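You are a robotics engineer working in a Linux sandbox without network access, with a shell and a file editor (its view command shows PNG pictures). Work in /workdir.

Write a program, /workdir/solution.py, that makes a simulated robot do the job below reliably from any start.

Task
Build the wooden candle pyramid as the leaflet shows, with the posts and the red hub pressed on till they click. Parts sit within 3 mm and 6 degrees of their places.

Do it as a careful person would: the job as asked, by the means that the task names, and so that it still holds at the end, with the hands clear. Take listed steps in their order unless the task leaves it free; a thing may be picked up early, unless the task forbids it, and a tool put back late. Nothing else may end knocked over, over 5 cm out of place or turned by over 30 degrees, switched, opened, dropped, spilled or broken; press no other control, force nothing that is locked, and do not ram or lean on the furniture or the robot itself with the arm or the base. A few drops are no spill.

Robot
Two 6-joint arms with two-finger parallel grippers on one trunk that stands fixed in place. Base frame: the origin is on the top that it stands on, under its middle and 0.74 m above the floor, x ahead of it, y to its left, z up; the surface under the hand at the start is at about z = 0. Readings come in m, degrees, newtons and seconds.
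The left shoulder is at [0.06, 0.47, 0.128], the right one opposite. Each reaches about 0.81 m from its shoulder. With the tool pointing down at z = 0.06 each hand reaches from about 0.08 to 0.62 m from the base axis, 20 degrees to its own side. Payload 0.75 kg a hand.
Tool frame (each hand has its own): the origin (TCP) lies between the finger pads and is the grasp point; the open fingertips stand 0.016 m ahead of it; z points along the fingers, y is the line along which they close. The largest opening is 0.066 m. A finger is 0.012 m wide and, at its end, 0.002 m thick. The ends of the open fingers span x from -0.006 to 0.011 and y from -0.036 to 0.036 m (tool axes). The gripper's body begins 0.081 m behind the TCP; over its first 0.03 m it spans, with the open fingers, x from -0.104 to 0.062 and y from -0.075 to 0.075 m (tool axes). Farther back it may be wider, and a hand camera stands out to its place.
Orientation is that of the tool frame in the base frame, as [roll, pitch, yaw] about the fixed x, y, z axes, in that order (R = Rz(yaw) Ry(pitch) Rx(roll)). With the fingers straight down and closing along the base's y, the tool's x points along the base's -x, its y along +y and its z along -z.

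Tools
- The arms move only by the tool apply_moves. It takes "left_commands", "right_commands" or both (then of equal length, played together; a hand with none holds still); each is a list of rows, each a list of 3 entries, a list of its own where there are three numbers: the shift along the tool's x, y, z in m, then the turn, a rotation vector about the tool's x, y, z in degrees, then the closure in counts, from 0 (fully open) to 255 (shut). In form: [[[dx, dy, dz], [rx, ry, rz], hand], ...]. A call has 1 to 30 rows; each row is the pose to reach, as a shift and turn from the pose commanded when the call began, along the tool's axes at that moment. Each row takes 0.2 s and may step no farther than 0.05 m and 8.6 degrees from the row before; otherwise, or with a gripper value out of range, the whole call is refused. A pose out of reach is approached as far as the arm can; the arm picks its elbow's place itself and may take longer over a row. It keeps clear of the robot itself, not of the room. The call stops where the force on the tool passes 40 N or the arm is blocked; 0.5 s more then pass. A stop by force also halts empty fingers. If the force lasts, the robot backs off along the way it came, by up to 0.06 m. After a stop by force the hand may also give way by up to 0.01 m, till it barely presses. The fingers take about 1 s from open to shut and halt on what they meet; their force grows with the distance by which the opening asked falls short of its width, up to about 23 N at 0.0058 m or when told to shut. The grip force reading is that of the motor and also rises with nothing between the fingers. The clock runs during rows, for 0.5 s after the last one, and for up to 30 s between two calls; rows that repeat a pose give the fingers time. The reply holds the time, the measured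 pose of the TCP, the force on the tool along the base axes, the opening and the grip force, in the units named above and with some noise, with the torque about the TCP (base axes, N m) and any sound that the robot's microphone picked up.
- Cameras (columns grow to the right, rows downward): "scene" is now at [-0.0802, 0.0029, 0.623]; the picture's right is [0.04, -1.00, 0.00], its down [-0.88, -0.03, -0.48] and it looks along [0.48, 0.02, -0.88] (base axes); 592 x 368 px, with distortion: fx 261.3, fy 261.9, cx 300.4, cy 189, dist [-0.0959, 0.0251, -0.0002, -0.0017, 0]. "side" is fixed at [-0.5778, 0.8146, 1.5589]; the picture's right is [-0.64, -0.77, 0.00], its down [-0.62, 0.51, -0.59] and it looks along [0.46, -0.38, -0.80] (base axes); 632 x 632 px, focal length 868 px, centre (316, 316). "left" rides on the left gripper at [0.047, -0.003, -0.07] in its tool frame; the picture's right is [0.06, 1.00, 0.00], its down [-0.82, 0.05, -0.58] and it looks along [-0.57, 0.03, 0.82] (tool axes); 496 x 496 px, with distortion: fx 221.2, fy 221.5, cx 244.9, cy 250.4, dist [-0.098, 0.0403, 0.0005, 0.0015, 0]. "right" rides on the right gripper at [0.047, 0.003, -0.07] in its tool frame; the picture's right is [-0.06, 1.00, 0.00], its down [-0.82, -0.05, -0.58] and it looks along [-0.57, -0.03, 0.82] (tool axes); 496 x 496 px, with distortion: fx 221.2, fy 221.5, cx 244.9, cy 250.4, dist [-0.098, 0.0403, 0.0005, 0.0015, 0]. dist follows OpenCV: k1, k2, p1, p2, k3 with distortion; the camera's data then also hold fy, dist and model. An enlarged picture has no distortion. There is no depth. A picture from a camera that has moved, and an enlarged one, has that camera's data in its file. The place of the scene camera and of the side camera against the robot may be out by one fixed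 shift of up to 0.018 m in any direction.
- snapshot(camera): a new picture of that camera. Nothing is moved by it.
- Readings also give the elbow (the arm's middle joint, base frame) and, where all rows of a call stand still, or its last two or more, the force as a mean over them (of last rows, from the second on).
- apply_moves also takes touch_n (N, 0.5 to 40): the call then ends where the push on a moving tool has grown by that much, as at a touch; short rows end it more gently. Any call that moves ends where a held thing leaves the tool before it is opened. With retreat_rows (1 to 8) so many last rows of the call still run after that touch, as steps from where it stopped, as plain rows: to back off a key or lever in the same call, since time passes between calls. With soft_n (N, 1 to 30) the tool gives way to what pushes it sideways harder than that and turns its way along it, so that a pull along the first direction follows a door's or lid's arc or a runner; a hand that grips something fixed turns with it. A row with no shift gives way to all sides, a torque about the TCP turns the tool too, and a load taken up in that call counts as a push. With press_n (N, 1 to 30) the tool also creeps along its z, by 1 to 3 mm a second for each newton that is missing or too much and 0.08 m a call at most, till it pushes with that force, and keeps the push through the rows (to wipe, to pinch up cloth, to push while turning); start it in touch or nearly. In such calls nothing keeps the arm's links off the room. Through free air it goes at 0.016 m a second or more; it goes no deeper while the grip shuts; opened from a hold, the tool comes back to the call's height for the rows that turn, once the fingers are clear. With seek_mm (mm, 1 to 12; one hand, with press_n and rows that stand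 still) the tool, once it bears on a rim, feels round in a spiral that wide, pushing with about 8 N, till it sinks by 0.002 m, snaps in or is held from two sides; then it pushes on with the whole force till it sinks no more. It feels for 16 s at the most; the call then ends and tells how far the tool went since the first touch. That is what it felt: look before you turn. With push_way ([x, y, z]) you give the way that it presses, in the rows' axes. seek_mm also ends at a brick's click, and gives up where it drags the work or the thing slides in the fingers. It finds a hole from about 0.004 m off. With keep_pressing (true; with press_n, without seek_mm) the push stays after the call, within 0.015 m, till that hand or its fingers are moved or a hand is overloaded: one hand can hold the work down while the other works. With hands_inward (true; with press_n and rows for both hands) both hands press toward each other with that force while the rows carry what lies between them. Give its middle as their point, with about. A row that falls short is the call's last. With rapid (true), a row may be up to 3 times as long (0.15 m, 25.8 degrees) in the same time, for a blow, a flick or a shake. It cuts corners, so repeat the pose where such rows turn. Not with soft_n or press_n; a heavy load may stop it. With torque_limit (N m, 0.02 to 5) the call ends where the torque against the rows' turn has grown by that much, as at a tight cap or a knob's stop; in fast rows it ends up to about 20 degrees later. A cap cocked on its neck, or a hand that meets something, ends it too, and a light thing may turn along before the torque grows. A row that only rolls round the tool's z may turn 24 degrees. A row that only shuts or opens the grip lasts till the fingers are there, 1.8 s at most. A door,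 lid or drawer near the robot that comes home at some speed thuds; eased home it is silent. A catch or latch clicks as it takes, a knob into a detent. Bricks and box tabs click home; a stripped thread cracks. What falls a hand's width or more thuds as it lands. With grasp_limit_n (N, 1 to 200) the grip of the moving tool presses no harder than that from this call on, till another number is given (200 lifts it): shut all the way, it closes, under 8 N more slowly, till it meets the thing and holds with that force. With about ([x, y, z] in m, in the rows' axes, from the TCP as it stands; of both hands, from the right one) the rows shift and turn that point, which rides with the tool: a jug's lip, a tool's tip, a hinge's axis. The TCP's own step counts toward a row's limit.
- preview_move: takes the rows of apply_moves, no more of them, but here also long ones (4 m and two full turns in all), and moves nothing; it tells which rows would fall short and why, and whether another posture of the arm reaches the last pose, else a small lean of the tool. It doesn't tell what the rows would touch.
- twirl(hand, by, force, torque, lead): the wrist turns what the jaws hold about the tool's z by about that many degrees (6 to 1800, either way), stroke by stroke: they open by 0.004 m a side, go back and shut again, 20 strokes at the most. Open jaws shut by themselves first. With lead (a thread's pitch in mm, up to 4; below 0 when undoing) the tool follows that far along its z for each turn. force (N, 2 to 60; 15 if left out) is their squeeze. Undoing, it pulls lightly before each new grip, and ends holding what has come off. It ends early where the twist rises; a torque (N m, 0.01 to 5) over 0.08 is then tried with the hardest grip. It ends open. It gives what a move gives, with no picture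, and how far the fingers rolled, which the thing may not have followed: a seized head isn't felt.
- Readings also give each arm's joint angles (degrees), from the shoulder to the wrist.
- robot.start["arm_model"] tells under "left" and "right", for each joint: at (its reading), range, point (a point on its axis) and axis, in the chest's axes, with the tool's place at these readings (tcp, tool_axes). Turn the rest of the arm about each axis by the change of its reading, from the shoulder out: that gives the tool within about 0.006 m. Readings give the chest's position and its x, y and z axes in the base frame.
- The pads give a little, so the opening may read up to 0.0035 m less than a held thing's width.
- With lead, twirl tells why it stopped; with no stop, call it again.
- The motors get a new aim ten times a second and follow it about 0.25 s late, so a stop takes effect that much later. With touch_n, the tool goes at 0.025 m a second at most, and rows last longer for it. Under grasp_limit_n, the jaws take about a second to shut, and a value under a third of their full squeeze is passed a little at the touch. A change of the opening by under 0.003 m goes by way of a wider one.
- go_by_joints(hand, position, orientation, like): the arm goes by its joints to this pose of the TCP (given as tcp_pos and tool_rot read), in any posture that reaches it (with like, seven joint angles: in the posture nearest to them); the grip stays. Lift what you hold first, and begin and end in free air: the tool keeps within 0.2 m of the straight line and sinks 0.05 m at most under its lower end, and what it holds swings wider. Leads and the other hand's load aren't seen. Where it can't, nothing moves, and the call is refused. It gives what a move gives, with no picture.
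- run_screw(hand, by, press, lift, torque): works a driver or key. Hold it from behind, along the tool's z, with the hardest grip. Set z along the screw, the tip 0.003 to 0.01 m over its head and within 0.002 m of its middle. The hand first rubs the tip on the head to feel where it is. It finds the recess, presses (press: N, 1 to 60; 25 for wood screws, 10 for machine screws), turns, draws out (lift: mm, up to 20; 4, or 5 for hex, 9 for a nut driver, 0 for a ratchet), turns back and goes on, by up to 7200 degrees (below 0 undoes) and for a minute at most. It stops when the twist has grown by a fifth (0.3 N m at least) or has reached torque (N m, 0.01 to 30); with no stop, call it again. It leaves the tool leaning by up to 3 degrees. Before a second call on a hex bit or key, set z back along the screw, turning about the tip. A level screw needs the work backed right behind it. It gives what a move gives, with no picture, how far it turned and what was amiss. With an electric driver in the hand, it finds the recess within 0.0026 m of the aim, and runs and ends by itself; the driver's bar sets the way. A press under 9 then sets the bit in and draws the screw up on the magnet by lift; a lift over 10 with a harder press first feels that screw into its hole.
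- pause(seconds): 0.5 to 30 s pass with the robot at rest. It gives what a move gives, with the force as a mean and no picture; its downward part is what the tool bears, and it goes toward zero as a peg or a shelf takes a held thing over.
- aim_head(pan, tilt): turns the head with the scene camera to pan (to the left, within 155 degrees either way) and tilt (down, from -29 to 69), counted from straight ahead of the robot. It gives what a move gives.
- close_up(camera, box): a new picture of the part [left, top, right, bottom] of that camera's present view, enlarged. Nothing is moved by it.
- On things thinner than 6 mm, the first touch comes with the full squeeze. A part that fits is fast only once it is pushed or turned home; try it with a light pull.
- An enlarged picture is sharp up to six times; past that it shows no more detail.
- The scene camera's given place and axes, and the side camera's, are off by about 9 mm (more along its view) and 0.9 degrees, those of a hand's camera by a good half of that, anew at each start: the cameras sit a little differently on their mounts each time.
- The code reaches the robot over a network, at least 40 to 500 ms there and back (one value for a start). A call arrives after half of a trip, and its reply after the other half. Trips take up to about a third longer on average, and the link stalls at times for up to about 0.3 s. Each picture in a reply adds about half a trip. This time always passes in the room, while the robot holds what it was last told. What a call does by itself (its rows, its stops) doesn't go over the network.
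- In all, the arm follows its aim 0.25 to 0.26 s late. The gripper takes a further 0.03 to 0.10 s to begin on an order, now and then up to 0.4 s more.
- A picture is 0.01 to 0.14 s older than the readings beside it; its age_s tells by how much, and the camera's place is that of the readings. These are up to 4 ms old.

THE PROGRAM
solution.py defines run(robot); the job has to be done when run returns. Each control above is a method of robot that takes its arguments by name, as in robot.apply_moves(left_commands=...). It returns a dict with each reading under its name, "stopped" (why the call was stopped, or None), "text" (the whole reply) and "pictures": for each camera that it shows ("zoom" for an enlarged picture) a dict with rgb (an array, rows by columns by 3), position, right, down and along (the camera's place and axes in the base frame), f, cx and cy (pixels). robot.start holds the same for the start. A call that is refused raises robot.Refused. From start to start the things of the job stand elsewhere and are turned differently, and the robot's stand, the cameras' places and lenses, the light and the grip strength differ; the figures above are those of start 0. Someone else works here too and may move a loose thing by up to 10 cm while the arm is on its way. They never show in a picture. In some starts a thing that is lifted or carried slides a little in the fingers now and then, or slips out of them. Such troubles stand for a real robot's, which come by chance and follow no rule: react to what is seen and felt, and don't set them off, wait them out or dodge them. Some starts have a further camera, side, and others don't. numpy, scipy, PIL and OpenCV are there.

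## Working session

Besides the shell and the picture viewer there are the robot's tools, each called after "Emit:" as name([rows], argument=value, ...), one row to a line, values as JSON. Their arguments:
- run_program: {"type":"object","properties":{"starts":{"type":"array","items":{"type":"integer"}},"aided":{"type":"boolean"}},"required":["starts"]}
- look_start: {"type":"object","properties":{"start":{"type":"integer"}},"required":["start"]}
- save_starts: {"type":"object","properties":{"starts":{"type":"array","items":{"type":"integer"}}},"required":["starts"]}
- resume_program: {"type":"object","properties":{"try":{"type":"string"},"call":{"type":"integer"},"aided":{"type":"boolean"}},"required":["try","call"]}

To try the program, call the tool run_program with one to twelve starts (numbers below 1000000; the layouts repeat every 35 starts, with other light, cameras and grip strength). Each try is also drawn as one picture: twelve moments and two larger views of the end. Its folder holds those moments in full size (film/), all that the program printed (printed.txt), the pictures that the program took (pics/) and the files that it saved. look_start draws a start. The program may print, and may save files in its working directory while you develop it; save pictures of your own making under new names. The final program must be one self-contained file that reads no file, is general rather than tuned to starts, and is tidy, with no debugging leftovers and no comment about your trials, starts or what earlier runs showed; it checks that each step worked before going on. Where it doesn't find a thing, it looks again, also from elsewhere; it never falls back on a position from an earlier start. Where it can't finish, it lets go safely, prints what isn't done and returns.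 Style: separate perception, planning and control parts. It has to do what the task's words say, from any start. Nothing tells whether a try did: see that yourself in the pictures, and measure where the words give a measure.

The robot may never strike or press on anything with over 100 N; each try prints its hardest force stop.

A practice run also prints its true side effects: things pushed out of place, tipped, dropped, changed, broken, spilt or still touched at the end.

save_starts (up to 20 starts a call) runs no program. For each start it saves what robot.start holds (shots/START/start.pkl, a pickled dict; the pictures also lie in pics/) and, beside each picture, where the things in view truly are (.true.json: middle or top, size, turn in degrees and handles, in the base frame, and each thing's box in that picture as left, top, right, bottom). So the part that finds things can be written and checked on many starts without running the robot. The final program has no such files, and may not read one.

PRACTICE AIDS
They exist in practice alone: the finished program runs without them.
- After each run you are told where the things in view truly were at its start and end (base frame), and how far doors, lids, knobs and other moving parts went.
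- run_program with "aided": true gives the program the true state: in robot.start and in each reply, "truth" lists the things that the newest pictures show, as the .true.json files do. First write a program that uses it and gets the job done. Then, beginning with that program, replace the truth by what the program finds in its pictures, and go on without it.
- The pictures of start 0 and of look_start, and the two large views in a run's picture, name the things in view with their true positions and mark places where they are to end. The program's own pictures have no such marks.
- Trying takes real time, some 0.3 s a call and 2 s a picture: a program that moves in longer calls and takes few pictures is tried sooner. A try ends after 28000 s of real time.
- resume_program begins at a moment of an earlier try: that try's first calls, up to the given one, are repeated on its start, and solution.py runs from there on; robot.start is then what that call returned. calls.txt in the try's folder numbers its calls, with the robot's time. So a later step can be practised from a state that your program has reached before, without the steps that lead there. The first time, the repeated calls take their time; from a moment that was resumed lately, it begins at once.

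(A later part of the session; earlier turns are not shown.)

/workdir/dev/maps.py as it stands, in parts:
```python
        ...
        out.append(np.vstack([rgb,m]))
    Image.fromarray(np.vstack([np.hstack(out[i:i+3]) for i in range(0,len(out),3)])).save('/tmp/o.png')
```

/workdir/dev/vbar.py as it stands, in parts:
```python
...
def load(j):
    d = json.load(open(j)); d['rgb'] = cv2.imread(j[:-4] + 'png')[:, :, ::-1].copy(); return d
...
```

Emit:
run_program(starts=[70001,70004,70007,70010,70013,70016,70019,70022,70025,70028,70031,70034])

```text
start 70001: the program ran to its end; ended at 1573 s after 825 calls; force stops 0; side effects: none; picture: runs/062_start70001/film.png
truly, at the start (base frame, m): pyramid base middle [0.302, -0.104, 0.016], turned -15.0 degrees; turntable middle [0.447, -0.336, 0.076], turned -176.0 degrees; wooden snowman middle [0.13, -0.363, 0.025], turned 54.0 degrees; wooden snowman middle [0.293, -0.426, 0.025], turned 72.0 degrees; wooden snowman middle [0.315, -0.283, 0.025], turned 166.0 degrees; small red candle middle [0.129, -0.296, 0.028], turned 171.0 degrees; small red candle middle [0.551, -0.244, 0.028], turned 142.0 degrees; red crossbar middle [0.19, 0.067, 0.006], turned -171.0 degrees; wooden vane middle [0.347, 0.234, 0.006], turned -62.0 degrees; wooden vane middle [0.191, 0.347, 0.006], turned -67.0 degrees; wooden vane middle [0.311, 0.395, 0.006], turned 4.0 degrees; wooden vane middle [0.134, 0.194, 0.006], turned -45.0 degrees; wooden vane middle [0.487, 0.298, 0.006], turned 60.0 degrees; wooden vane middle [0.473, -0.056, 0.006], turned 67.0 degrees; turned post middle [0.34, -0.355, 0.061], turned -116.0 degrees; turned post middle [0.272, -0.378, 0.061], turned -86.0 degrees
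truly, at the end (base frame, m): pyramid base middle [0.302, -0.103, 0.016], turned -15.0 degrees; turntable middle [0.302, -0.104, 0.095], turned 55.0 degrees; wooden snowman middle [0.33, -0.122, 0.052], turned -71.0 degrees; wooden snowman middle [0.271, -0.118, 0.052], turned 18.0 degrees; wooden snowman middle [0.304, -0.069, 0.052], turned 144.0 degrees; small red candle middle [0.324, -0.024, 0.046], turned 25.0 degrees; small red candle middle [0.281, -0.183, 0.046], turned 154.0 degrees; red crossbar middle [0.302, -0.103, 0.127], turned 165.0 degrees; wooden vane middle [0.324, -0.041, 0.175], turned 71.0 degrees; wooden vane middle [0.367, -0.091, 0.174], turned 11.0 degrees; wooden vane middle [0.346, -0.154, 0.175], turned -49.0 degrees; wooden vane middle [0.237, -0.116, 0.175], turned -169.0 degrees; wooden vane middle [0.28, -0.166, 0.174], turned -109.0 degrees; wooden vane middle [0.259, -0.053, 0.174], turned 131.0 degrees; turned post middle [0.231, -0.084, 0.077], turned -118.0 degrees; turned post middle [0.374, -0.123, 0.077], turned -102.0 degrees
Setback: the turntable has turned in the fingers
Setback: the snowman would not go in
Setback: the crossbar is not where it was
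Setback: the fingers missed the crossbar
Setback: no candle can be brought to its place
Setback: no candle can be brought to its place
The pyramid is built.

start 70004: the program ran to its end; ended at 1262 s after 730 calls; force stops 0; side effects: none; picture: runs/062_start70004/film.png
truly, at the start (base frame, m): pyramid base middle [0.286, -0.052, 0.016], turned 179.0 degrees; turntable middle [0.12, -0.264, 0.076], turned -161.0 degrees; wooden snowman middle [0.496, -0.194, 0.025], turned 146.0 degrees; wooden snowman middle [0.299, -0.411, 0.025], turned -79.0 degrees; wooden snowman middle [0.426, -0.197, 0.025], turned -54.0 degrees; small red candle middle [0.223, -0.261, 0.028], turned -21.0 degrees; small red candle middle [0.284, -0.34, 0.028], turned -66.0 degrees; red crossbar middle [0.16, 0.285, 0.006], turned 110.0 degrees; wooden vane middle [0.209, 0.482, 0.006], turned -109.0 degrees; wooden vane middle [0.32, 0.343, 0.02], turned -180.0 degrees; wooden vane middle [0.32, 0.293, 0.02], turned -180.0 degrees; wooden vane middle [0.277, 0.175, 0.006], turned -145.0 degrees; wooden vane middle [0.464, 0.13, 0.006], turned -130.0 degrees; wooden vane middle [0.095, 0.076, 0.006], turned 110.0 degrees; turned post middle [0.377, -0.284, 0.061], turned -129.0 degrees; turned post middle [0.377, -0.378, 0.061], turned -97.0 degrees
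truly, at the end (base frame, m): pyramid base middle [0.286, -0.052, 0.016], turned 179.0 degrees; turntable middle [0.286, -0.052, 0.095], turned -32.0 degrees; wooden snowman middle [0.27, -0.021, 0.052], turned -4.0 degrees; wooden snowman middle [0.32, -0.054, 0.052], turned 36.0 degrees; wooden snowman middle [0.267, -0.08, 0.052], turned -17.0 degrees; small red candle middle [0.285, -0.134, 0.046], turned -30.0 degrees; small red candle middle [0.287, 0.03, 0.046], turned -45.0 degrees; red crossbar middle [0.285, -0.052, 0.127], turned -1.0 degrees; wooden vane middle [0.351, -0.038, 0.174], turned 12.0 degrees; wooden vane middle [0.266, -0.115, 0.174], turned -108.0 degrees; wooden vane middle [0.33, -0.101, 0.174], turned -48.0 degrees; wooden vane middle [0.221, -0.066, 0.175], turned -168.0 degrees; wooden vane middle [0.241, -0.003, 0.175], turned 132.0 degrees; wooden vane middle [0.306, 0.011, 0.174], turned 72.0 degrees; turned post middle [0.212, -0.051, 0.077], turned -116.0 degrees; turned post middle [0.36, -0.053, 0.077], turned -82.0 degrees
Setback: the vane or its seat has shifted
Setback: left hand out of reach, approached as far as the arm can
The pyramid is built.

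start 70007: the program ran to its end; ended at 1188 s after 663 calls; force stops 0; side effects: none; picture: runs/062_start70007/film.png
truly, at the start (base frame, m): pyramid base middle [0.322, 0.034, 0.016], turned -90.0 degrees; turntable middle [0.452, -0.157, 0.076], turned 90.0 degrees; wooden snowman middle [0.468, -0.076, 0.025], turned 88.0 degrees; wooden snowman middle [0.138, -0.066, 0.025], turned -160.0 degrees; wooden snowman middle [0.332, -0.153, 0.025], turned 91.0 degrees; small red candle middle [0.236, -0.108, 0.028], turned 24.0 degrees; small red candle middle [0.086, -0.231, 0.028], turned 51.0 degrees; red crossbar middle [0.456, 0.528, 0.006], turned 166.0 degrees; wooden vane middle [0.106, 0.172, 0.006], turned -125.0 degrees; wooden vane middle [0.478, 0.289, 0.006], turned 36.0 degrees; wooden vane middle [0.162, 0.354, 0.006], turned 4.0 degrees; wooden vane middle [0.366, 0.285, 0.02], turned 179.0 degrees; wooden vane middle [0.283, 0.209, 0.006], turned 14.0 degrees; wooden vane middle [0.544, 0.05, 0.006], turned -102.0 degrees; turned post middle [0.351, -0.211, 0.061], turned -66.0 degrees; turned post middle [0.384, -0.354, 0.061], turned -56.0 degrees
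truly, at the end (base frame, m): pyramid base middle [0.322, 0.035, 0.016], turned -90.0 degrees; turntable middle [0.322, 0.035, 0.095], turned -33.0 degrees; wooden snowman middle [0.307, 0.065, 0.052], turned -23.0 degrees; wooden snowman middle [0.356, 0.032, 0.052], turned 31.0 degrees; wooden snowman middle [0.303, 0.007, 0.052], turned -124.0 degrees; small red candle middle [0.24, 0.035, 0.046], turned 34.0 degrees; red crossbar middle [0.322, 0.035, 0.127], turned 90.0 degrees; wooden vane middle [0.379, 0.068, 0.174], turned 30.0 degrees; wooden vane middle [0.265, 0.001, 0.175], turned -150.0 degrees; wooden vane middle [0.321, 0.101, 0.174], turned 90.0 degrees; wooden vane middle [0.323, -0.032, 0.174], turned -90.0 degrees; wooden vane middle [0.38, 0.002, 0.175], turned -30.0 degrees; wooden vane middle [0.264, 0.067, 0.175], turned 150.0 degrees; turned post middle [0.322, -0.039, 0.077], turned -55.0 degrees; turned post middle [0.323, 0.109, 0.077], turned -163.0 degrees; red hub middle [0.322, 0.035, 0.181], turned 150.0 degrees
The pyramid is built.

start 70010: the program ran to its end; ended at 977 s after 540 calls; force stops 0; side effects: none; picture: runs/062_start70010/film.png
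truly, at the start (base frame, m): pyramid base middle [0.257, 0.032, 0.016], turned -6.0 degrees; turntable middle [0.316, -0.195, 0.076], turned -171.0 degrees; wooden snowman middle [0.446, -0.064, 0.025], turned -127.0 degrees; wooden snowman middle [0.091, -0.318, 0.025], turned -128.0 degrees; wooden snowman middle [0.193, -0.265, 0.025], turned -20.0 degrees; small red candle middle [0.277, -0.406, 0.028], turned 123.0 degrees; small red candle middle [0.389, -0.3, 0.028], turned 161.0 degrees; red crossbar middle [-0.024, 0.148, 0.006], turned -125.0 degrees; wooden vane middle [0.211, 0.492, 0.006], turned -144.0 degrees; wooden vane middle [0.385, 0.291, 0.006], turned 129.0 degrees; wooden vane middle [0.173, 0.348, 0.006], turned -78.0 degrees; wooden vane middle [0.071, 0.221, 0.006], turned 79.0 degrees; wooden vane middle [0.269, 0.243, 0.02], turned -180.0 degrees; wooden vane middle [0.27, 0.193, 0.02], turned -180.0 degrees; turned post middle [0.16, -0.2, 0.061], turned -84.0 degrees; turned post middle [0.197, -0.36, 0.061], turned -124.0 degrees
truly, at the end (base frame, m): pyramid base middle [0.257, 0.032, 0.016], turned -6.0 degrees; turntable middle [0.257, 0.032, 0.095], turned -88.0 degrees; wooden snowman middle [0.276, 0.004, 0.052], turned 22.0 degrees; wooden snowman middle [0.223, 0.03, 0.052], turned -102.0 degrees; wooden snowman middle [0.272, 0.063, 0.052], turned 14.0 degrees; small red candle middle [0.266, 0.113, 0.046], turned 173.0 degrees; small red candle middle [0.248, -0.049, 0.046], turned 166.0 degrees; red crossbar middle [0.257, 0.032, 0.127], turned -6.0 degrees; wooden vane middle [0.32, 0.052, 0.175], turned 17.0 degrees; wooden vane middle [0.242, -0.033, 0.174], turned -103.0 degrees; wooden vane middle [0.194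, 0.012, 0.174], turned -163.0 degrees; wooden vane middle [0.306, -0.013, 0.174], turned -43.0 degrees; wooden vane middle [0.272, 0.097, 0.175], turned 77.0 degrees; wooden vane middle [0.208, 0.077, 0.175], turned 138.0 degrees; turned post middle [0.183, 0.04, 0.077], turned -163.0 degrees; turned post middle [0.331, 0.024, 0.077], turned -158.0 degrees
The pyramid is built.

start 70013: the program ran to its end; ended at 1324 s after 664 calls; force stops 0; side effects: none; picture: runs/062_start70013/film.png
truly, at the start (base frame, m): pyramid base middle [0.383, -0.08, 0.016], turned -100.0 degrees; turntable middle [0.433, -0.299, 0.076], turned 50.0 degrees; wooden snowman middle [0.365, -0.436, 0.025], turned -39.0 degrees; wooden snowman middle [0.525, -0.545, 0.025], turned -28.0 degrees; wooden snowman middle [0.55, -0.203, 0.025], turned 43.0 degrees; small red candle middle [0.279, -0.409, 0.028], turned 130.0 degrees; small red candle middle [0.114, -0.1, 0.028], turned -150.0 degrees; red crossbar middle [0.134, 0.3, 0.006], turned -138.0 degrees; wooden vane middle [0.306, 0.424, 0.006], turned -35.0 degrees; wooden vane middle [0.37, 0.293, 0.02], turned -180.0 degrees; wooden vane middle [0.495, 0.258, 0.006], turned -43.0 degrees; wooden vane middle [0.37, 0.193, 0.02], turned -180.0 degrees; wooden vane middle [0.153, 0.024, 0.006], turned -159.0 degrees; wooden vane middle [0.37, 0.093, 0.02], turned 180.0 degrees; turned post middle [0.25, -0.338, 0.061], turned -120.0 degrees; turned post middle [0.431, -0.521, 0.061], turned -109.0 degrees
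truly, at the end (base frame, m): pyramid base middle [0.383, -0.08, 0.016], turned -100.0 degrees; turntable middle [0.383, -0.08, 0.095], turned -73.0 degrees; wooden snowman middle [0.408, -0.103, 0.052], turned -132.0 degrees; wooden snowman middle [0.351, -0.09, 0.052], turned 64.0 degrees; wooden snowman middle [0.391, -0.046, 0.052], turned -150.0 degrees; small red candle middle [0.464, -0.094, 0.046], turned 144.0 degrees; small red candle middle [0.303, -0.065, 0.046], turned -115.0 degrees; red crossbar middle [0.384, -0.079, 0.127], turned 79.0 degrees; wooden vane middle [0.432, -0.125, 0.174], turned -42.0 degrees; wooden vane middle [0.32, -0.1, 0.175], turned -162.0 degrees; wooden vane middle [0.397, -0.015, 0.175], turned 78.0 degrees; wooden vane middle [0.369, -0.145, 0.174], turned -102.0 degrees; wooden vane middle [0.334, -0.035, 0.175], turned 138.0 degrees; wooden vane middle [0.446, -0.06, 0.174], turned 18.0 degrees; turned post middle [0.397, -0.007, 0.077], turned -102.0 degrees; turned post middle [0.37, -0.153, 0.077], turned -45.0 degrees
The pyramid is built.

start 70016: the program ran to its end; ended at 1089 s after 625 calls; force stops 0; side effects: none; picture: runs/062_start70016/film.png
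truly, at the start (base frame, m): pyramid base middle [0.341, 0.008, 0.016], turned -93.0 degrees; turntable middle [0.429, -0.224, 0.076], turned -69.0 degrees; wooden snowman middle [0.257, -0.187, 0.025], turned -155.0 degrees; wooden snowman middle [0.266, -0.255, 0.025], turned -67.0 degrees; wooden snowman middle [0.195, -0.397, 0.025], turned -34.0 degrees; small red candle middle [0.546, -0.227, 0.028], turned 55.0 degrees; small red candle middle [0.49, -0.331, 0.028], turned -176.0 degrees; red crossbar middle [0.202, 0.37, 0.006], turned 174.0 degrees; wooden vane middle [0.518, 0.52, 0.006], turned -8.0 degrees; wooden vane middle [0.37, 0.393, 0.02], turned 180.0 degrees; wooden vane middle [0.229, 0.272, 0.006], turned -94.0 degrees; wooden vane middle [0.49, 0.349, 0.006], turned 99.0 degrees; wooden vane middle [0.299, 0.21, 0.006], turned 116.0 degrees; wooden vane middle [0.507, 0.223, 0.006], turned -75.0 degrees; turned post middle [0.195, -0.132, 0.061], turned -57.0 degrees; turned post middle [0.307, -0.425, 0.061], turned -77.0 degrees
truly, at the end (base frame, m): pyramid base middle [0.341, 0.008, 0.016], turned -93.0 degrees; turntable middle [0.341, 0.008, 0.095], turned -94.0 degrees; wooden snowman middle [0.307, 0.011, 0.052], turned 97.0 degrees; wooden snowman middle [0.361, 0.036, 0.052], turned -119.0 degrees; wooden snowman middle [0.356, -0.023, 0.052], turned 174.0 degrees; small red candle middle [0.259, 0.012, 0.046], turned 100.0 degrees; small red candle middle [0.423, 0.003, 0.046], turned -101.0 degrees; red crossbar middle [0.341, 0.008, 0.127], turned 87.0 degrees; wooden vane middle [0.29, -0.035, 0.175], turned -140.0 degrees; wooden vane middle [0.404, -0.015, 0.174], turned -20.0 degrees; wooden vane middle [0.392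, 0.051, 0.174], turned 40.0 degrees; wooden vane middle [0.33, 0.074, 0.174], turned 99.0 degrees; wooden vane middle [0.353, -0.057, 0.175], turned -80.0 degrees; wooden vane middle [0.279, 0.031, 0.175], turned 160.0 degrees; turned post middle [0.346, 0.082, 0.077], turned -31.0 degrees; turned post middle [0.337, -0.066, 0.077], turned -36.0 degrees
The pyramid is built.

start 70019: the program ran to its end; ended at 859 s after 548 calls; force stops 0; side effects: none; picture: runs/062_start70019/film.png
truly, at the start (base frame, m): pyramid base middle [0.37, -0.01, 0.016], turned -157.0 degrees; turntable middle [0.489, -0.47, 0.076], turned 75.0 degrees; wooden snowman middle [0.538, -0.213, 0.025], turned 105.0 degrees; wooden snowman middle [0.253, -0.33, 0.025], turned -122.0 degrees; wooden snowman middle [0.462, -0.216, 0.025], turned -34.0 degrees; small red candle middle [0.521, -0.333, 0.028], turned 173.0 degrees; small red candle middle [0.446, -0.349, 0.028], turned -113.0 degrees; red crossbar middle [0.155, 0.24, 0.006], turned 110.0 degrees; wooden vane middle [0.35, 0.544, 0.006], turned -135.0 degrees; wooden vane middle [0.481, 0.204, 0.006], turned 80.0 degrees; wooden vane middle [0.37, 0.343, 0.02], turned 180.0 degrees; wooden vane middle [0.37, 0.293, 0.02], turned 180.0 degrees; wooden vane middle [0.288, 0.178, 0.006], turned -167.0 degrees; wooden vane middle [0.573, 0.407, 0.006], turned 113.0 degrees; turned post middle [0.32, -0.241, 0.061], turned -58.0 degrees; turned post middle [0.423, -0.309, 0.061], turned -106.0 degrees
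truly, at the end (base frame, m): pyramid base middle [0.37, -0.01, 0.016], turned -158.0 degrees; turntable middle [0.37, -0.01, 0.095], turned 86.0 degrees; wooden snowman middle [0.355, 0.021, 0.052], turned -22.0 degrees; wooden snowman middle [0.404, -0.013, 0.052], turned -13.0 degrees; wooden snowman middle [0.35, -0.038, 0.052], turned 4.0 degrees; small red candle middle [0.401, -0.086, 0.046], turned -153.0 degrees; small red candle middle [0.339, 0.066, 0.046], turned -126.0 degrees; red crossbar middle [0.37, -0.011, 0.127], turned 22.0 degrees; wooden vane middle [0.429, 0.02, 0.174], turned 27.0 degrees; wooden vane middle [0.314, 0.026, 0.175], turned 147.0 degrees; wooden vane middle [0.366, -0.076, 0.175], turned -93.0 degrees; wooden vane middle [0.425, -0.046, 0.174], turned -33.0 degrees; wooden vane middle [0.311, -0.04, 0.175], turned -153.0 degrees; wooden vane middle [0.373, 0.056, 0.174], turned 87.0 degrees; turned post middle [0.438, 0.018, 0.077], turned -36.0 degrees; turned post middle [0.302, -0.039, 0.077], turned -70.0 degrees
The pyramid is built.

start 70022: the program ran to its end; ended at 1077 s after 698 calls; force stops 0; side effects: none; picture: runs/062_start70022/film.png
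truly, at the start (base frame, m): pyramid base middle [0.198, -0.007, 0.016], turned 176.0 degrees; turntable middle [0.425, -0.279, 0.076], turned -92.0 degrees; wooden snowman middle [0.346, 0.029, 0.025], turned -156.0 degrees; wooden snowman middle [0.313, -0.153, 0.025], turned -58.0 degrees; wooden snowman middle [0.465, -0.549, 0.025], turned 58.0 degrees; small red candle middle [0.059, -0.146, 0.028], turned 104.0 degrees; small red candle middle [0.239, -0.289, 0.028], turned -21.0 degrees; red crossbar middle [0.413, 0.469, 0.006], turned 2.0 degrees; wooden vane middle [0.21, 0.171, 0.006], turned 149.0 degrees; wooden vane middle [0.228, 0.381, 0.006], turned -70.0 degrees; wooden vane middle [0.339, 0.243, 0.006], turned 85.0 degrees; wooden vane middle [0.479, 0.026, 0.006], turned -15.0 degrees; wooden vane middle [0.439, -0.114, 0.006], turned -154.0 degrees; wooden vane middle [0.501, 0.125, 0.006], turned -156.0 degrees; turned post middle [0.235, -0.206, 0.061], turned -58.0 degrees; turned post middle [0.513, -0.468, 0.061], turned -65.0 degrees
truly, at the end (base frame, m): pyramid base middle [0.198, -0.007, 0.016], turned 176.0 degrees; turntable middle [0.198, -0.007, 0.095], turned 66.0 degrees; wooden snowman middle [0.23, -0.02, 0.052], turned -50.0 degrees; wooden snowman middle [0.171, -0.027, 0.052], turned 37.0 degrees; wooden snowman middle [0.195, 0.027, 0.052], turned -69.0 degrees; small red candle middle [0.203, 0.075, 0.046], turned 129.0 degrees; small red candle middle [0.193, -0.089, 0.046], turned -53.0 degrees; red crossbar middle [0.199, -0.007, 0.127], turned -4.0 degrees; wooden vane middle [0.16, 0.047, 0.174], turned 125.0 degrees; wooden vane middle [0.171, -0.067, 0.174], turned -115.0 degrees; wooden vane middle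 [0.237, -0.061, 0.174], turned -55.0 degrees; wooden vane middle [0.226, 0.053, 0.175], turned 65.0 degrees; wooden vane middle [0.265, -0.001, 0.174], turned 6.0 degrees; wooden vane middle [0.132, -0.013, 0.174], turned -175.0 degrees; turned post middle [0.272, -0.012, 0.077], turned -94.0 degrees; turned post middle [0.125, -0.002, 0.077], turned 5.0 degrees
Setback: the candle has turned in the fingers
Setback: the candle has turned in the fingers
The pyramid is built.

start 70025: the program ran to its end; ended at 924 s after 569 calls; force stops 0; side effects: none; picture: runs/062_start70025/film.png
truly, at the start (base frame, m): pyramid base middle [0.34, 0.023, 0.016], turned -90.0 degrees; turntable middle [0.546, -0.171, 0.076], turned -41.0 degrees; wooden snowman middle [0.137, -0.005, 0.025], turned -93.0 degrees; wooden snowman middle [0.358, -0.217, 0.025], turned -180.0 degrees; wooden snowman middle [0.299, -0.12, 0.025], turned -53.0 degrees; small red candle middle [0.239, -0.225, 0.028], turned -112.0 degrees; small red candle middle [0.55, -0.453, 0.028], turned 146.0 degrees; red crossbar middle [0.272, 0.365, 0.006], turned -92.0 degrees; wooden vane middle [0.425, 0.538, 0.006], turned -177.0 degrees; wooden vane middle [0.351, 0.311, 0.006], turned -77.0 degrees; wooden vane middle [0.336, 0.186, 0.006], turned -160.0 degrees; wooden vane middle [0.483, 0.174, 0.006], turned 18.0 degrees; wooden vane middle [0.52, 0.002, 0.006], turned -91.0 degrees; wooden vane middle [0.495, 0.31, 0.006], turned -116.0 degrees; turned post middle [0.303, -0.206, 0.061], turned -96.0 degrees; turned post middle [0.446, -0.373, 0.061], turned -88.0 degrees
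truly, at the end (base frame, m): pyramid base middle [0.34, 0.023, 0.016], turned -90.0 degrees; turntable middle [0.34, 0.023, 0.095], turned 151.0 degrees; wooden snowman middle [0.356, 0.053, 0.052], turned 32.0 degrees; wooden snowman middle [0.306, 0.022, 0.052], turned 15.0 degrees; wooden snowman middle [0.358, -0.006, 0.052], turned 173.0 degrees; small red candle middle [0.422, 0.023, 0.046], turned -127.0 degrees; small red candle middle [0.258, 0.023, 0.046], turned -141.0 degrees; red crossbar middle [0.341, 0.023, 0.127], turned -90.0 degrees; wooden vane middle [0.342, -0.043, 0.174], turned -89.0 degrees; wooden vane middle [0.398, -0.009, 0.175], turned -29.0 degrees; wooden vane middle [0.339, 0.09, 0.175], turned 91.0 degrees; wooden vane middle [0.283, -0.011, 0.175], turned -149.0 degrees; wooden vane middle [0.282, 0.055, 0.174], turned 151.0 degrees; wooden vane middle [0.397, 0.057, 0.175], turned 31.0 degrees; turned post middle [0.34, 0.097, 0.077], turned -82.0 degrees; turned post middle [0.34, -0.051, 0.077], turned -43.0 degrees
Setback: the right arm has no free way
The pyramid is built.

start 70028: the program ran to its end; ended at 957 s after 602 calls; force stops 0; side effects: none; picture: runs/062_start70028/film.png
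truly, at the start (base frame, m): pyramid base middle [0.216, 0.035, 0.016], turned -86.0 degrees; turntable middle [0.413, -0.134, 0.076], turned -159.0 degrees; wooden snowman middle [0.049, -0.083, 0.025], turned 33.0 degrees; wooden snowman middle [0.097, -0.261, 0.025], turned 19.0 degrees; wooden snowman middle [0.153, -0.286, 0.025], turned 29.0 degrees; small red candle middle [-0.039, -0.294, 0.028], turned 162.0 degrees; small red candle middle [0.148, -0.124, 0.028], turned 149.0 degrees; red crossbar middle [0.053, 0.16, 0.006], turned -85.0 degrees; wooden vane middle [0.135, 0.328, 0.006], turned -163.0 degrees; wooden vane middle [0.27, 0.393, 0.02], turned -180.0 degrees; wooden vane middle [0.391, 0.461, 0.006], turned 99.0 degrees; wooden vane middle [0.27, 0.293, 0.02], turned -180.0 degrees; wooden vane middle [0.407, 0.312, 0.006], turned 69.0 degrees; wooden vane middle [0.396, 0.092, 0.006], turned 104.0 degrees; turned post middle [0.202, -0.156, 0.061], turned -99.0 degrees; turned post middle [0.388, -0.275, 0.061], turned -76.0 degrees
truly, at the end (base frame, m): pyramid base middle [0.216, 0.035, 0.016], turned -86.0 degrees; turntable middle [0.216, 0.035, 0.095], turned 123.0 degrees; wooden snowman middle [0.185, 0.051, 0.052], turned -148.0 degrees; wooden snowman middle [0.217, 0.001, 0.052], turned 94.0 degrees; wooden snowman middle [0.244, 0.054, 0.052], turned 134.0 degrees; small red candle middle [0.134, 0.03, 0.046], turned 167.0 degrees; red crossbar middle [0.216, 0.035, 0.127], turned -86.0 degrees; wooden vane middle [0.278, 0.057, 0.174], turned 19.0 degrees; wooden vane middle [0.204, -0.03, 0.175], turned -101.0 degrees; wooden vane middle [0.165, 0.078, 0.175], turned 139.0 degrees; wooden vane middle [0.266, -0.008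, 0.174], turned -41.0 degrees; wooden vane middle [0.228, 0.101, 0.174], turned 79.0 degrees; wooden vane middle [0.153, 0.013, 0.175], turned -161.0 degrees; turned post middle [0.211, 0.109, 0.077], turned -50.0 degrees; turned post middle [0.221, -0.039, 0.077], turned -26.0 degrees; red hub middle [0.216, 0.035, 0.181], turned 139.0 degrees
Setback: the post has turned in the fingers
The pyramid is built.

start 70031: the program ran to its end; ended at 924 s after 553 calls; force stops 0; side effects: none; picture: runs/062_start70031/film.png
truly, at the start (base frame, m): pyramid base middle [0.355, -0.088, 0.016], turned 164.0 degrees; turntable middle [0.367, -0.303, 0.076], turned 162.0 degrees; wooden snowman middle [0.212, -0.45, 0.025], turned -28.0 degrees; wooden snowman middle [0.13, -0.094, 0.025], turned 138.0 degrees; wooden snowman middle [0.272, -0.493, 0.025], turned 63.0 degrees; small red candle middle [0.46, -0.28, 0.028], turned -152.0 degrees; small red candle middle [0.554, -0.264, 0.028], turned -124.0 degrees; red crossbar middle [0.196, 0.271, 0.006], turned 87.0 degrees; wooden vane middle [0.305, 0.366, 0.02], turned -177.0 degrees; wooden vane middle [0.45, 0.205, 0.006], turned -70.0 degrees; wooden vane middle [0.459, 0.363, 0.006], turned -117.0 degrees; wooden vane middle [0.312, 0.217, 0.02], turned -177.0 degrees; wooden vane middle [0.314, 0.167, 0.02], turned -177.0 degrees; wooden vane middle [0.056, 0.145, 0.006], turned -122.0 degrees; turned post middle [0.273, -0.251, 0.061], turned -82.0 degrees; turned post middle [0.307, -0.397, 0.061], turned -82.0 degrees
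truly, at the end (base frame, m): pyramid base middle [0.355, -0.088, 0.016], turned 164.0 degrees; turntable middle [0.356, -0.088, 0.095], turned -19.0 degrees; wooden snowman middle [0.334, -0.062, 0.052], turned -141.0 degrees; wooden snowman middle [0.344, -0.12, 0.052], turned 14.0 degrees; wooden snowman middle [0.389, -0.082, 0.052], turned -138.0 degrees; small red candle middle [0.378, -0.009, 0.046], turned -131.0 degrees; small red candle middle [0.333, -0.167, 0.046], turned -95.0 degrees; red crossbar middle [0.356, -0.088, 0.127], turned 164.0 degrees; wooden vane middle [0.399, -0.139, 0.175], turned -50.0 degrees; wooden vane middle [0.421, -0.076, 0.175], turned 10.0 degrees; wooden vane middle [0.333, -0.151, 0.174], turned -110.0 degrees; wooden vane middle [0.312, -0.038, 0.174], turned 130.0 degrees; wooden vane middle [0.29, -0.101, 0.175], turned -169.0 degrees; wooden vane middle [0.378, -0.026, 0.175], turned 70.0 degrees; turned post middle [0.284, -0.068, 0.077], turned -70.0 degrees; turned post middle [0.426, -0.108, 0.077], turned -84.0 degrees
The pyramid is built.

start 70034: the program ran to its end; ended at 1170 s after 614 calls; force stops 0; side effects: none; picture: runs/062_start70034/film.png
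truly, at the start (base frame, m): pyramid base middle [0.273, -0.004, 0.016], turned -3.0 degrees; turntable middle [0.375, -0.228, 0.076], turned -29.0 degrees; wooden snowman middle [0.212, -0.15, 0.025], turned -123.0 degrees; wooden snowman middle [0.126, -0.09, 0.025], turned -173.0 degrees; wooden snowman middle [0.559, -0.327, 0.025], turned -55.0 degrees; small red candle middle [0.141, -0.29, 0.028], turned 142.0 degrees; small red candle middle [0.555, -0.24, 0.028], turned 106.0 degrees; red crossbar middle [0.12, 0.15, 0.006], turned -180.0 degrees; wooden vane middle [0.248, 0.495, 0.006], turned -7.0 degrees; wooden vane middle [0.235, 0.354, 0.006], turned -100.0 degrees; wooden vane middle [0.461, 0.0, 0.006], turned -126.0 degrees; wooden vane middle [0.183, 0.227, 0.006], turned 133.0 degrees; wooden vane middle [0.316, 0.159, 0.006], turned -31.0 degrees; wooden vane middle [0.46, 0.248, 0.006], turned -70.0 degrees; turned post middle [0.214, -0.236, 0.061], turned -104.0 degrees; turned post middle [0.366, -0.424, 0.061], turned -118.0 degrees
truly, at the end (base frame, m): pyramid base middle [0.273, -0.004, 0.016], turned -3.0 degrees; turntable middle [0.273, -0.004, 0.095], turned 152.0 degrees; wooden snowman middle [0.292, -0.033, 0.052], turned 51.0 degrees; wooden snowman middle [0.239, -0.005, 0.052], turned 0.0 degrees; wooden snowman middle [0.289, 0.027, 0.052], turned 111.0 degrees; small red candle middle [0.278, 0.078, 0.046], turned -162.0 degrees; small red candle middle [0.269, -0.087, 0.046], turned 148.0 degrees; red crossbar middle [0.274, -0.004, 0.127], turned 177.0 degrees; wooden vane middle [0.321, -0.05, 0.174], turned -44.0 degrees; wooden vane middle [0.258, -0.068, 0.174], turned -103.0 degrees; wooden vane middle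 [0.21, -0.023, 0.174], turned -163.0 degrees; wooden vane middle [0.337, 0.015, 0.174], turned 16.0 degrees; wooden vane middle [0.225, 0.042, 0.174], turned 136.0 degrees; wooden vane middle [0.289, 0.061, 0.175], turned 76.0 degrees; turned post middle [0.347, -0.008, 0.077], turned 29.0 degrees; turned post middle [0.199, -0.001, 0.077], turned -76.0 degrees
Setback: the candle did not go home
Setback: the fingers missed the hub
The pyramid is built.
```

```bash
cd /workdir && ls runs/062_start70007/film | tr '\n' ' ' && cat > dev/ends.py <<'E'
"""python dev/ends.py RUN : the last head close-up after the candles, and the last overview, of each try"""
import sys,glob,json,cv2,numpy as np
ims=[]
for d in sorted(glob.glob(f'/workdir/runs/{sys.argv[1]}_*')):
    fs=sorted(glob.glob(d+'/pics/*_zoom.png'),key=lambda f:int(f.split('/')[-1].split('_')[0]))
    full=[f for f in fs if json.load(open(f[:-3]+'json'))['f']<300 and cv2.imread(f).shape[0]<400]
    last=cv2.imread(full[-1]); l=np.log(last.astype(float)+6); red=(l[...,2]-l[...,1]>0.65); red[:95]=0; red[:,:200]=0
    y,x=np.median(np.argwhere(red),0).astype(int)
    for f in (full[-8],full[-1]):
        im=cv2.resize(cv2.imread(f)[max(y-75,0):y+75,x-75:x+75],(230,230),interpolation=cv2.INTER_CUBIC); cv2.putText(im,d.split('start')[-1],(2,12),0,.45,(0,255,255)); ims.append(im)
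while len(ims)%6: ims.append(ims[0]*0)
cv2.imwrite('/tmp/o.png',np.vstack([np.hstack(ims[i:i+6]) for i in range(0,len(ims),6)]))
E
python dev/ends.py 062
```

```text
00_0s.png 01_34s.png 02_86s.png 03_129s.png 04_185s.png 05_268s.png 06_422s.png 07_588s.png 08_729s.png 09_860s.png 10_1066s.png 11_1188s.png Traceback (most recent call last):
  File "/workdir/dev/ends.py", line 7, in <module>
    last=cv2.imread(full[-1]); l=np.log(last.astype(float)+6); red=(l[...,2]-l[...,1]>0.65); red[:95]=0; red[:,:200]=0
                    ~~~~^^^^
IndexError: list index out of range
```

View /tmp/o.png

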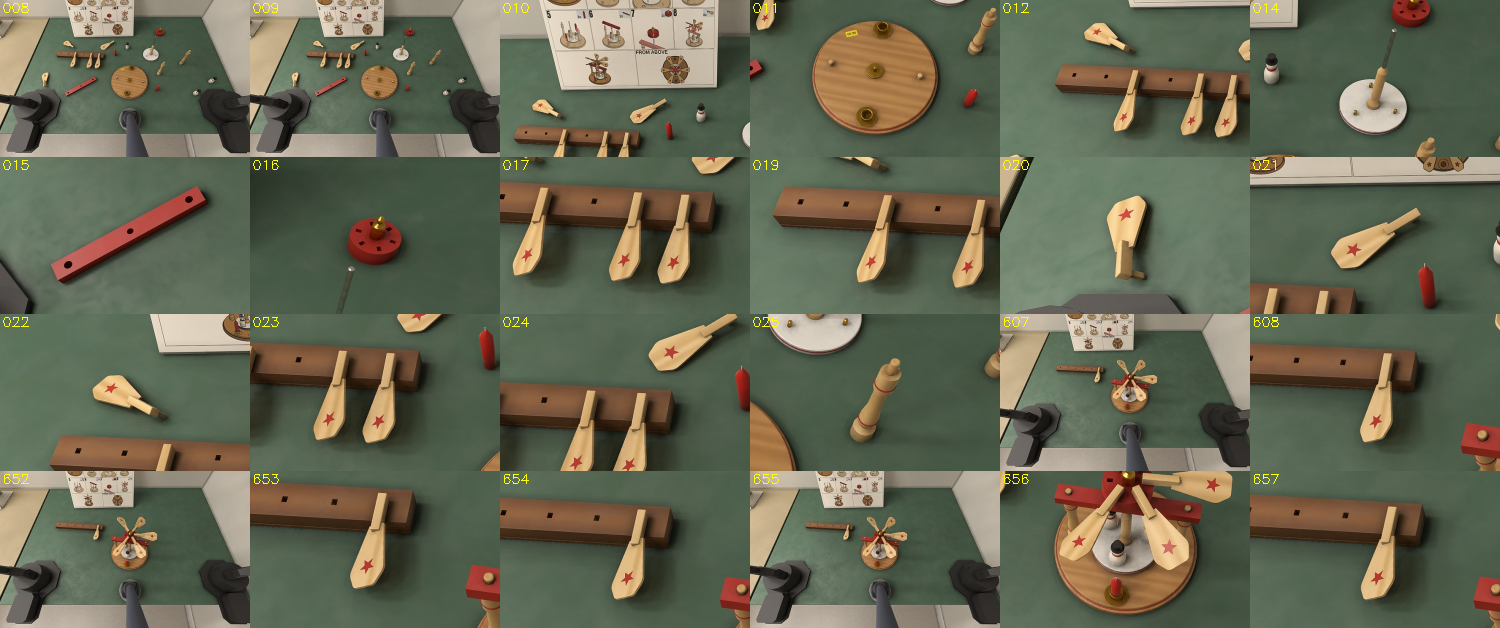

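View /workdir/runs/062_start70001/film.png

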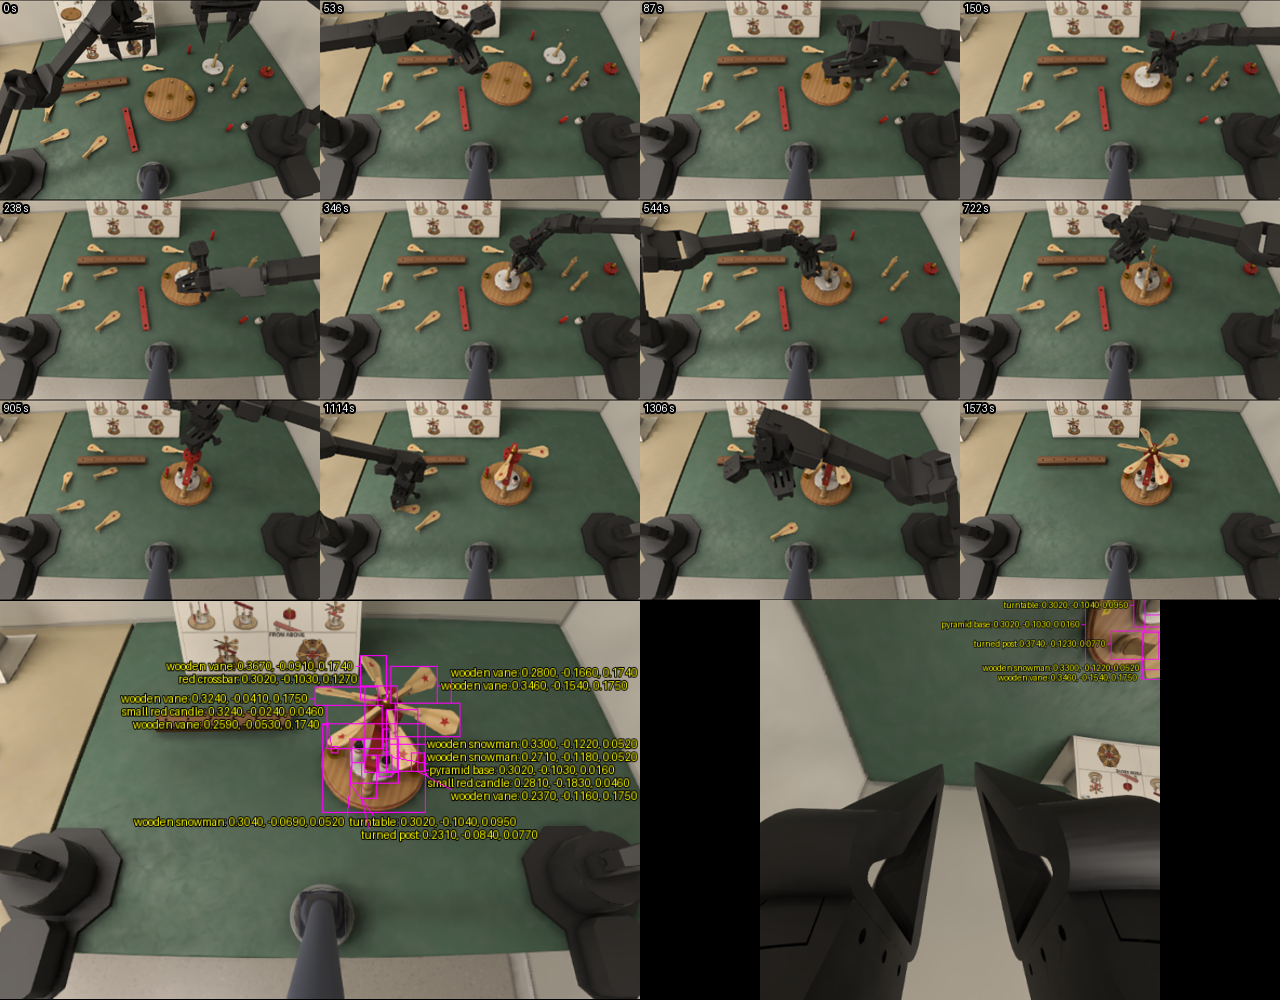

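```bash
cd /workdir; ls; cmp solution.py bak/solution_final_ctx12c.py && echo same; wc solution.py; ls runs/062_start70007/pics | tail -20; ls runs/062_start70028/pics | tail -20
```

```text
bak
build.sh
data
dev
pics
runs
shots
solution.py
src
start0
same
  2649  15829 135391 solution.py
690_zoom.json
690_zoom.png
694_zoom.json
694_zoom.png
696_zoom.json
696_zoom.png
700_zoom.json
700_zoom.png
703_zoom.json
703_zoom.png
705_zoom.json
705_zoom.png
706_zoom.json
706_zoom.png
715_zoom.json
715_zoom.png
719_zoom.json
719_zoom.png
722_zoom.json
722_zoom.png
633_zoom.json
633_zoom.png
636_zoom.json
636_zoom.png
638_zoom.json
638_zoom.png
639_zoom.json
639_zoom.png
645_zoom.json
645_zoom.png
647_zoom.json
647_zoom.png
648_zoom.json
648_zoom.png
651_zoom.json
651_zoom.png
656_zoom.json
656_zoom.png
658_zoom.json
658_zoom.png
```

```bash
cd /workdir; cat dev/mont.py; ls runs/062_start70007 runs/062_start70007/film; python - <<'E'
from PIL import Image
import glob,json
for s in (70007,70028):
    fs=sorted(glob.glob(f'runs/062_start{s}/pics/*.png'))
    for f in fs[-14:]:
        j=json.load(open(f[:-4]+'.json'))
        print(f,Image.open(f).size,[round(x,3) for x in j.get('position',[])],j.get('f'))
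E
```

```text
import sys, cv2, numpy as np, glob
# usage: mont.py out cols size files...
out, cols, size = sys.argv[1], int(sys.argv[2]), int(sys.argv[3])
a=[]
for f in sys.argv[4:]:
    im=cv2.imread(f); s=size/max(im.shape[:2]); im=cv2.resize(im,None,fx=s,fy=s,interpolation=cv2.INTER_AREA)
    cv2.putText(im,f.split('/')[-1][:-4],(3,14),0,0.45,(0,255,255),1); a.append(im)
H=max(i.shape[0] for i in a); W=max(i.shape[1] for i in a)
a=[cv2.copyMakeBorder(i,0,H-i.shape[0],0,W-i.shape[1],0) for i in a]
while len(a)%cols: a.append(np.zeros_like(a[0]))
cv2.imwrite(out,np.vstack([np.hstack(a[i:i+cols]) for i in range(0,len(a),cols)]))
runs/062_start70007:
calls.txt
film
film.png
pics
printed.txt
solution.py

runs/062_start70007/film:
00_0s.png
01_34s.png
02_86s.png
03_129s.png
04_185s.png
05_268s.png
06_422s.png
07_588s.png
08_729s.png
09_860s.png
10_1066s.png
11_1188s.png
runs/062_start70007/pics/676_zoom.png (496, 496) [0.124, 0.301, 0.114] 536.3
runs/062_start70007/pics/680_zoom.png (496, 496) [0.117, 0.309, 0.132] 464.8
runs/062_start70007/pics/682_zoom.png (496, 496) [0.214, 0.461, 0.13] 480.4
runs/062_start70007/pics/689_zoom.png (496, 496) [0.213, 0.436, 0.129] 553.9
runs/062_start70007/pics/690_zoom.png (592, 373) [-0.083, 0.0, 0.621] 226.3
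runs/062_start70007/pics/694_zoom.png (496, 496) [0.358, 0.501, 0.092] 451.6
runs/062_start70007/pics/696_zoom.png (496, 496) [0.339, 0.494, 0.074] 408.5
runs/062_start70007/pics/700_zoom.png (496, 496) [0.328, 0.491, 0.095] 323.8
runs/062_start70007/pics/703_zoom.png (496, 496) [0.322, 0.129, 0.283] 322.6
runs/062_start70007/pics/705_zoom.png (496, 496) [0.316, 0.128, 0.264] 331.9
runs/062_start70007/pics/706_zoom.png (592, 373) [-0.083, 0.0, 0.621] 1450.2
runs/062_start70007/pics/715_zoom.png (496, 496) [0.32, 0.128, 0.249] 322.6
runs/062_start70007/pics/719_zoom.png (496, 496) [0.319, 0.144, 0.289] 367.4
runs/062_start70007/pics/722_zoom.png (592, 373) [-0.083, 0.0, 0.621] 226.3
runs/062_start70028/pics/624_zoom.png (496, 496) [0.021, 0.178, 0.117] 431.2
runs/062_start70028/pics/625_zoom.png (592, 373) [-0.083, 0.0, 0.621] 266.3
runs/062_start70028/pics/627_zoom.png (496, 496) [-0.022, 0.187, 0.091] 487.3
runs/062_start70028/pics/629_zoom.png (496, 496) [-0.01, 0.202, 0.072] 452.8
runs/062_start70028/pics/633_zoom.png (496, 496) [0.001, 0.206, 0.092] 396.2
runs/062_start70028/pics/636_zoom.png (496, 496) [0.233, 0.13, 0.281] 388.9
runs/062_start70028/pics/638_zoom.png (496, 496) [0.228, 0.129, 0.259] 388.9
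runs/062_start70028/pics/639_zoom.png (592, 373) [-0.083, 0.0, 0.621] 1627.6
runs/062_start70028/pics/645_zoom.png (496, 496) [0.236, 0.128, 0.267] 390.3
runs/062_start70028/pics/647_zoom.png (496, 496) [0.232, 0.127, 0.26] 390.3
runs/062_start70028/pics/648_zoom.png (592, 373) [-0.083, 0.0, 0.621] 1659.8
runs/062_start70028/pics/651_zoom.png (496, 496) [0.232, 0.127, 0.243] 360.5
runs/062_start70028/pics/656_zoom.png (496, 496) [0.234, 0.144, 0.287] 411.9
runs/062_start70028/pics/658_zoom.png (592, 373) [-0.083, 0.0, 0.621] 266.3
```

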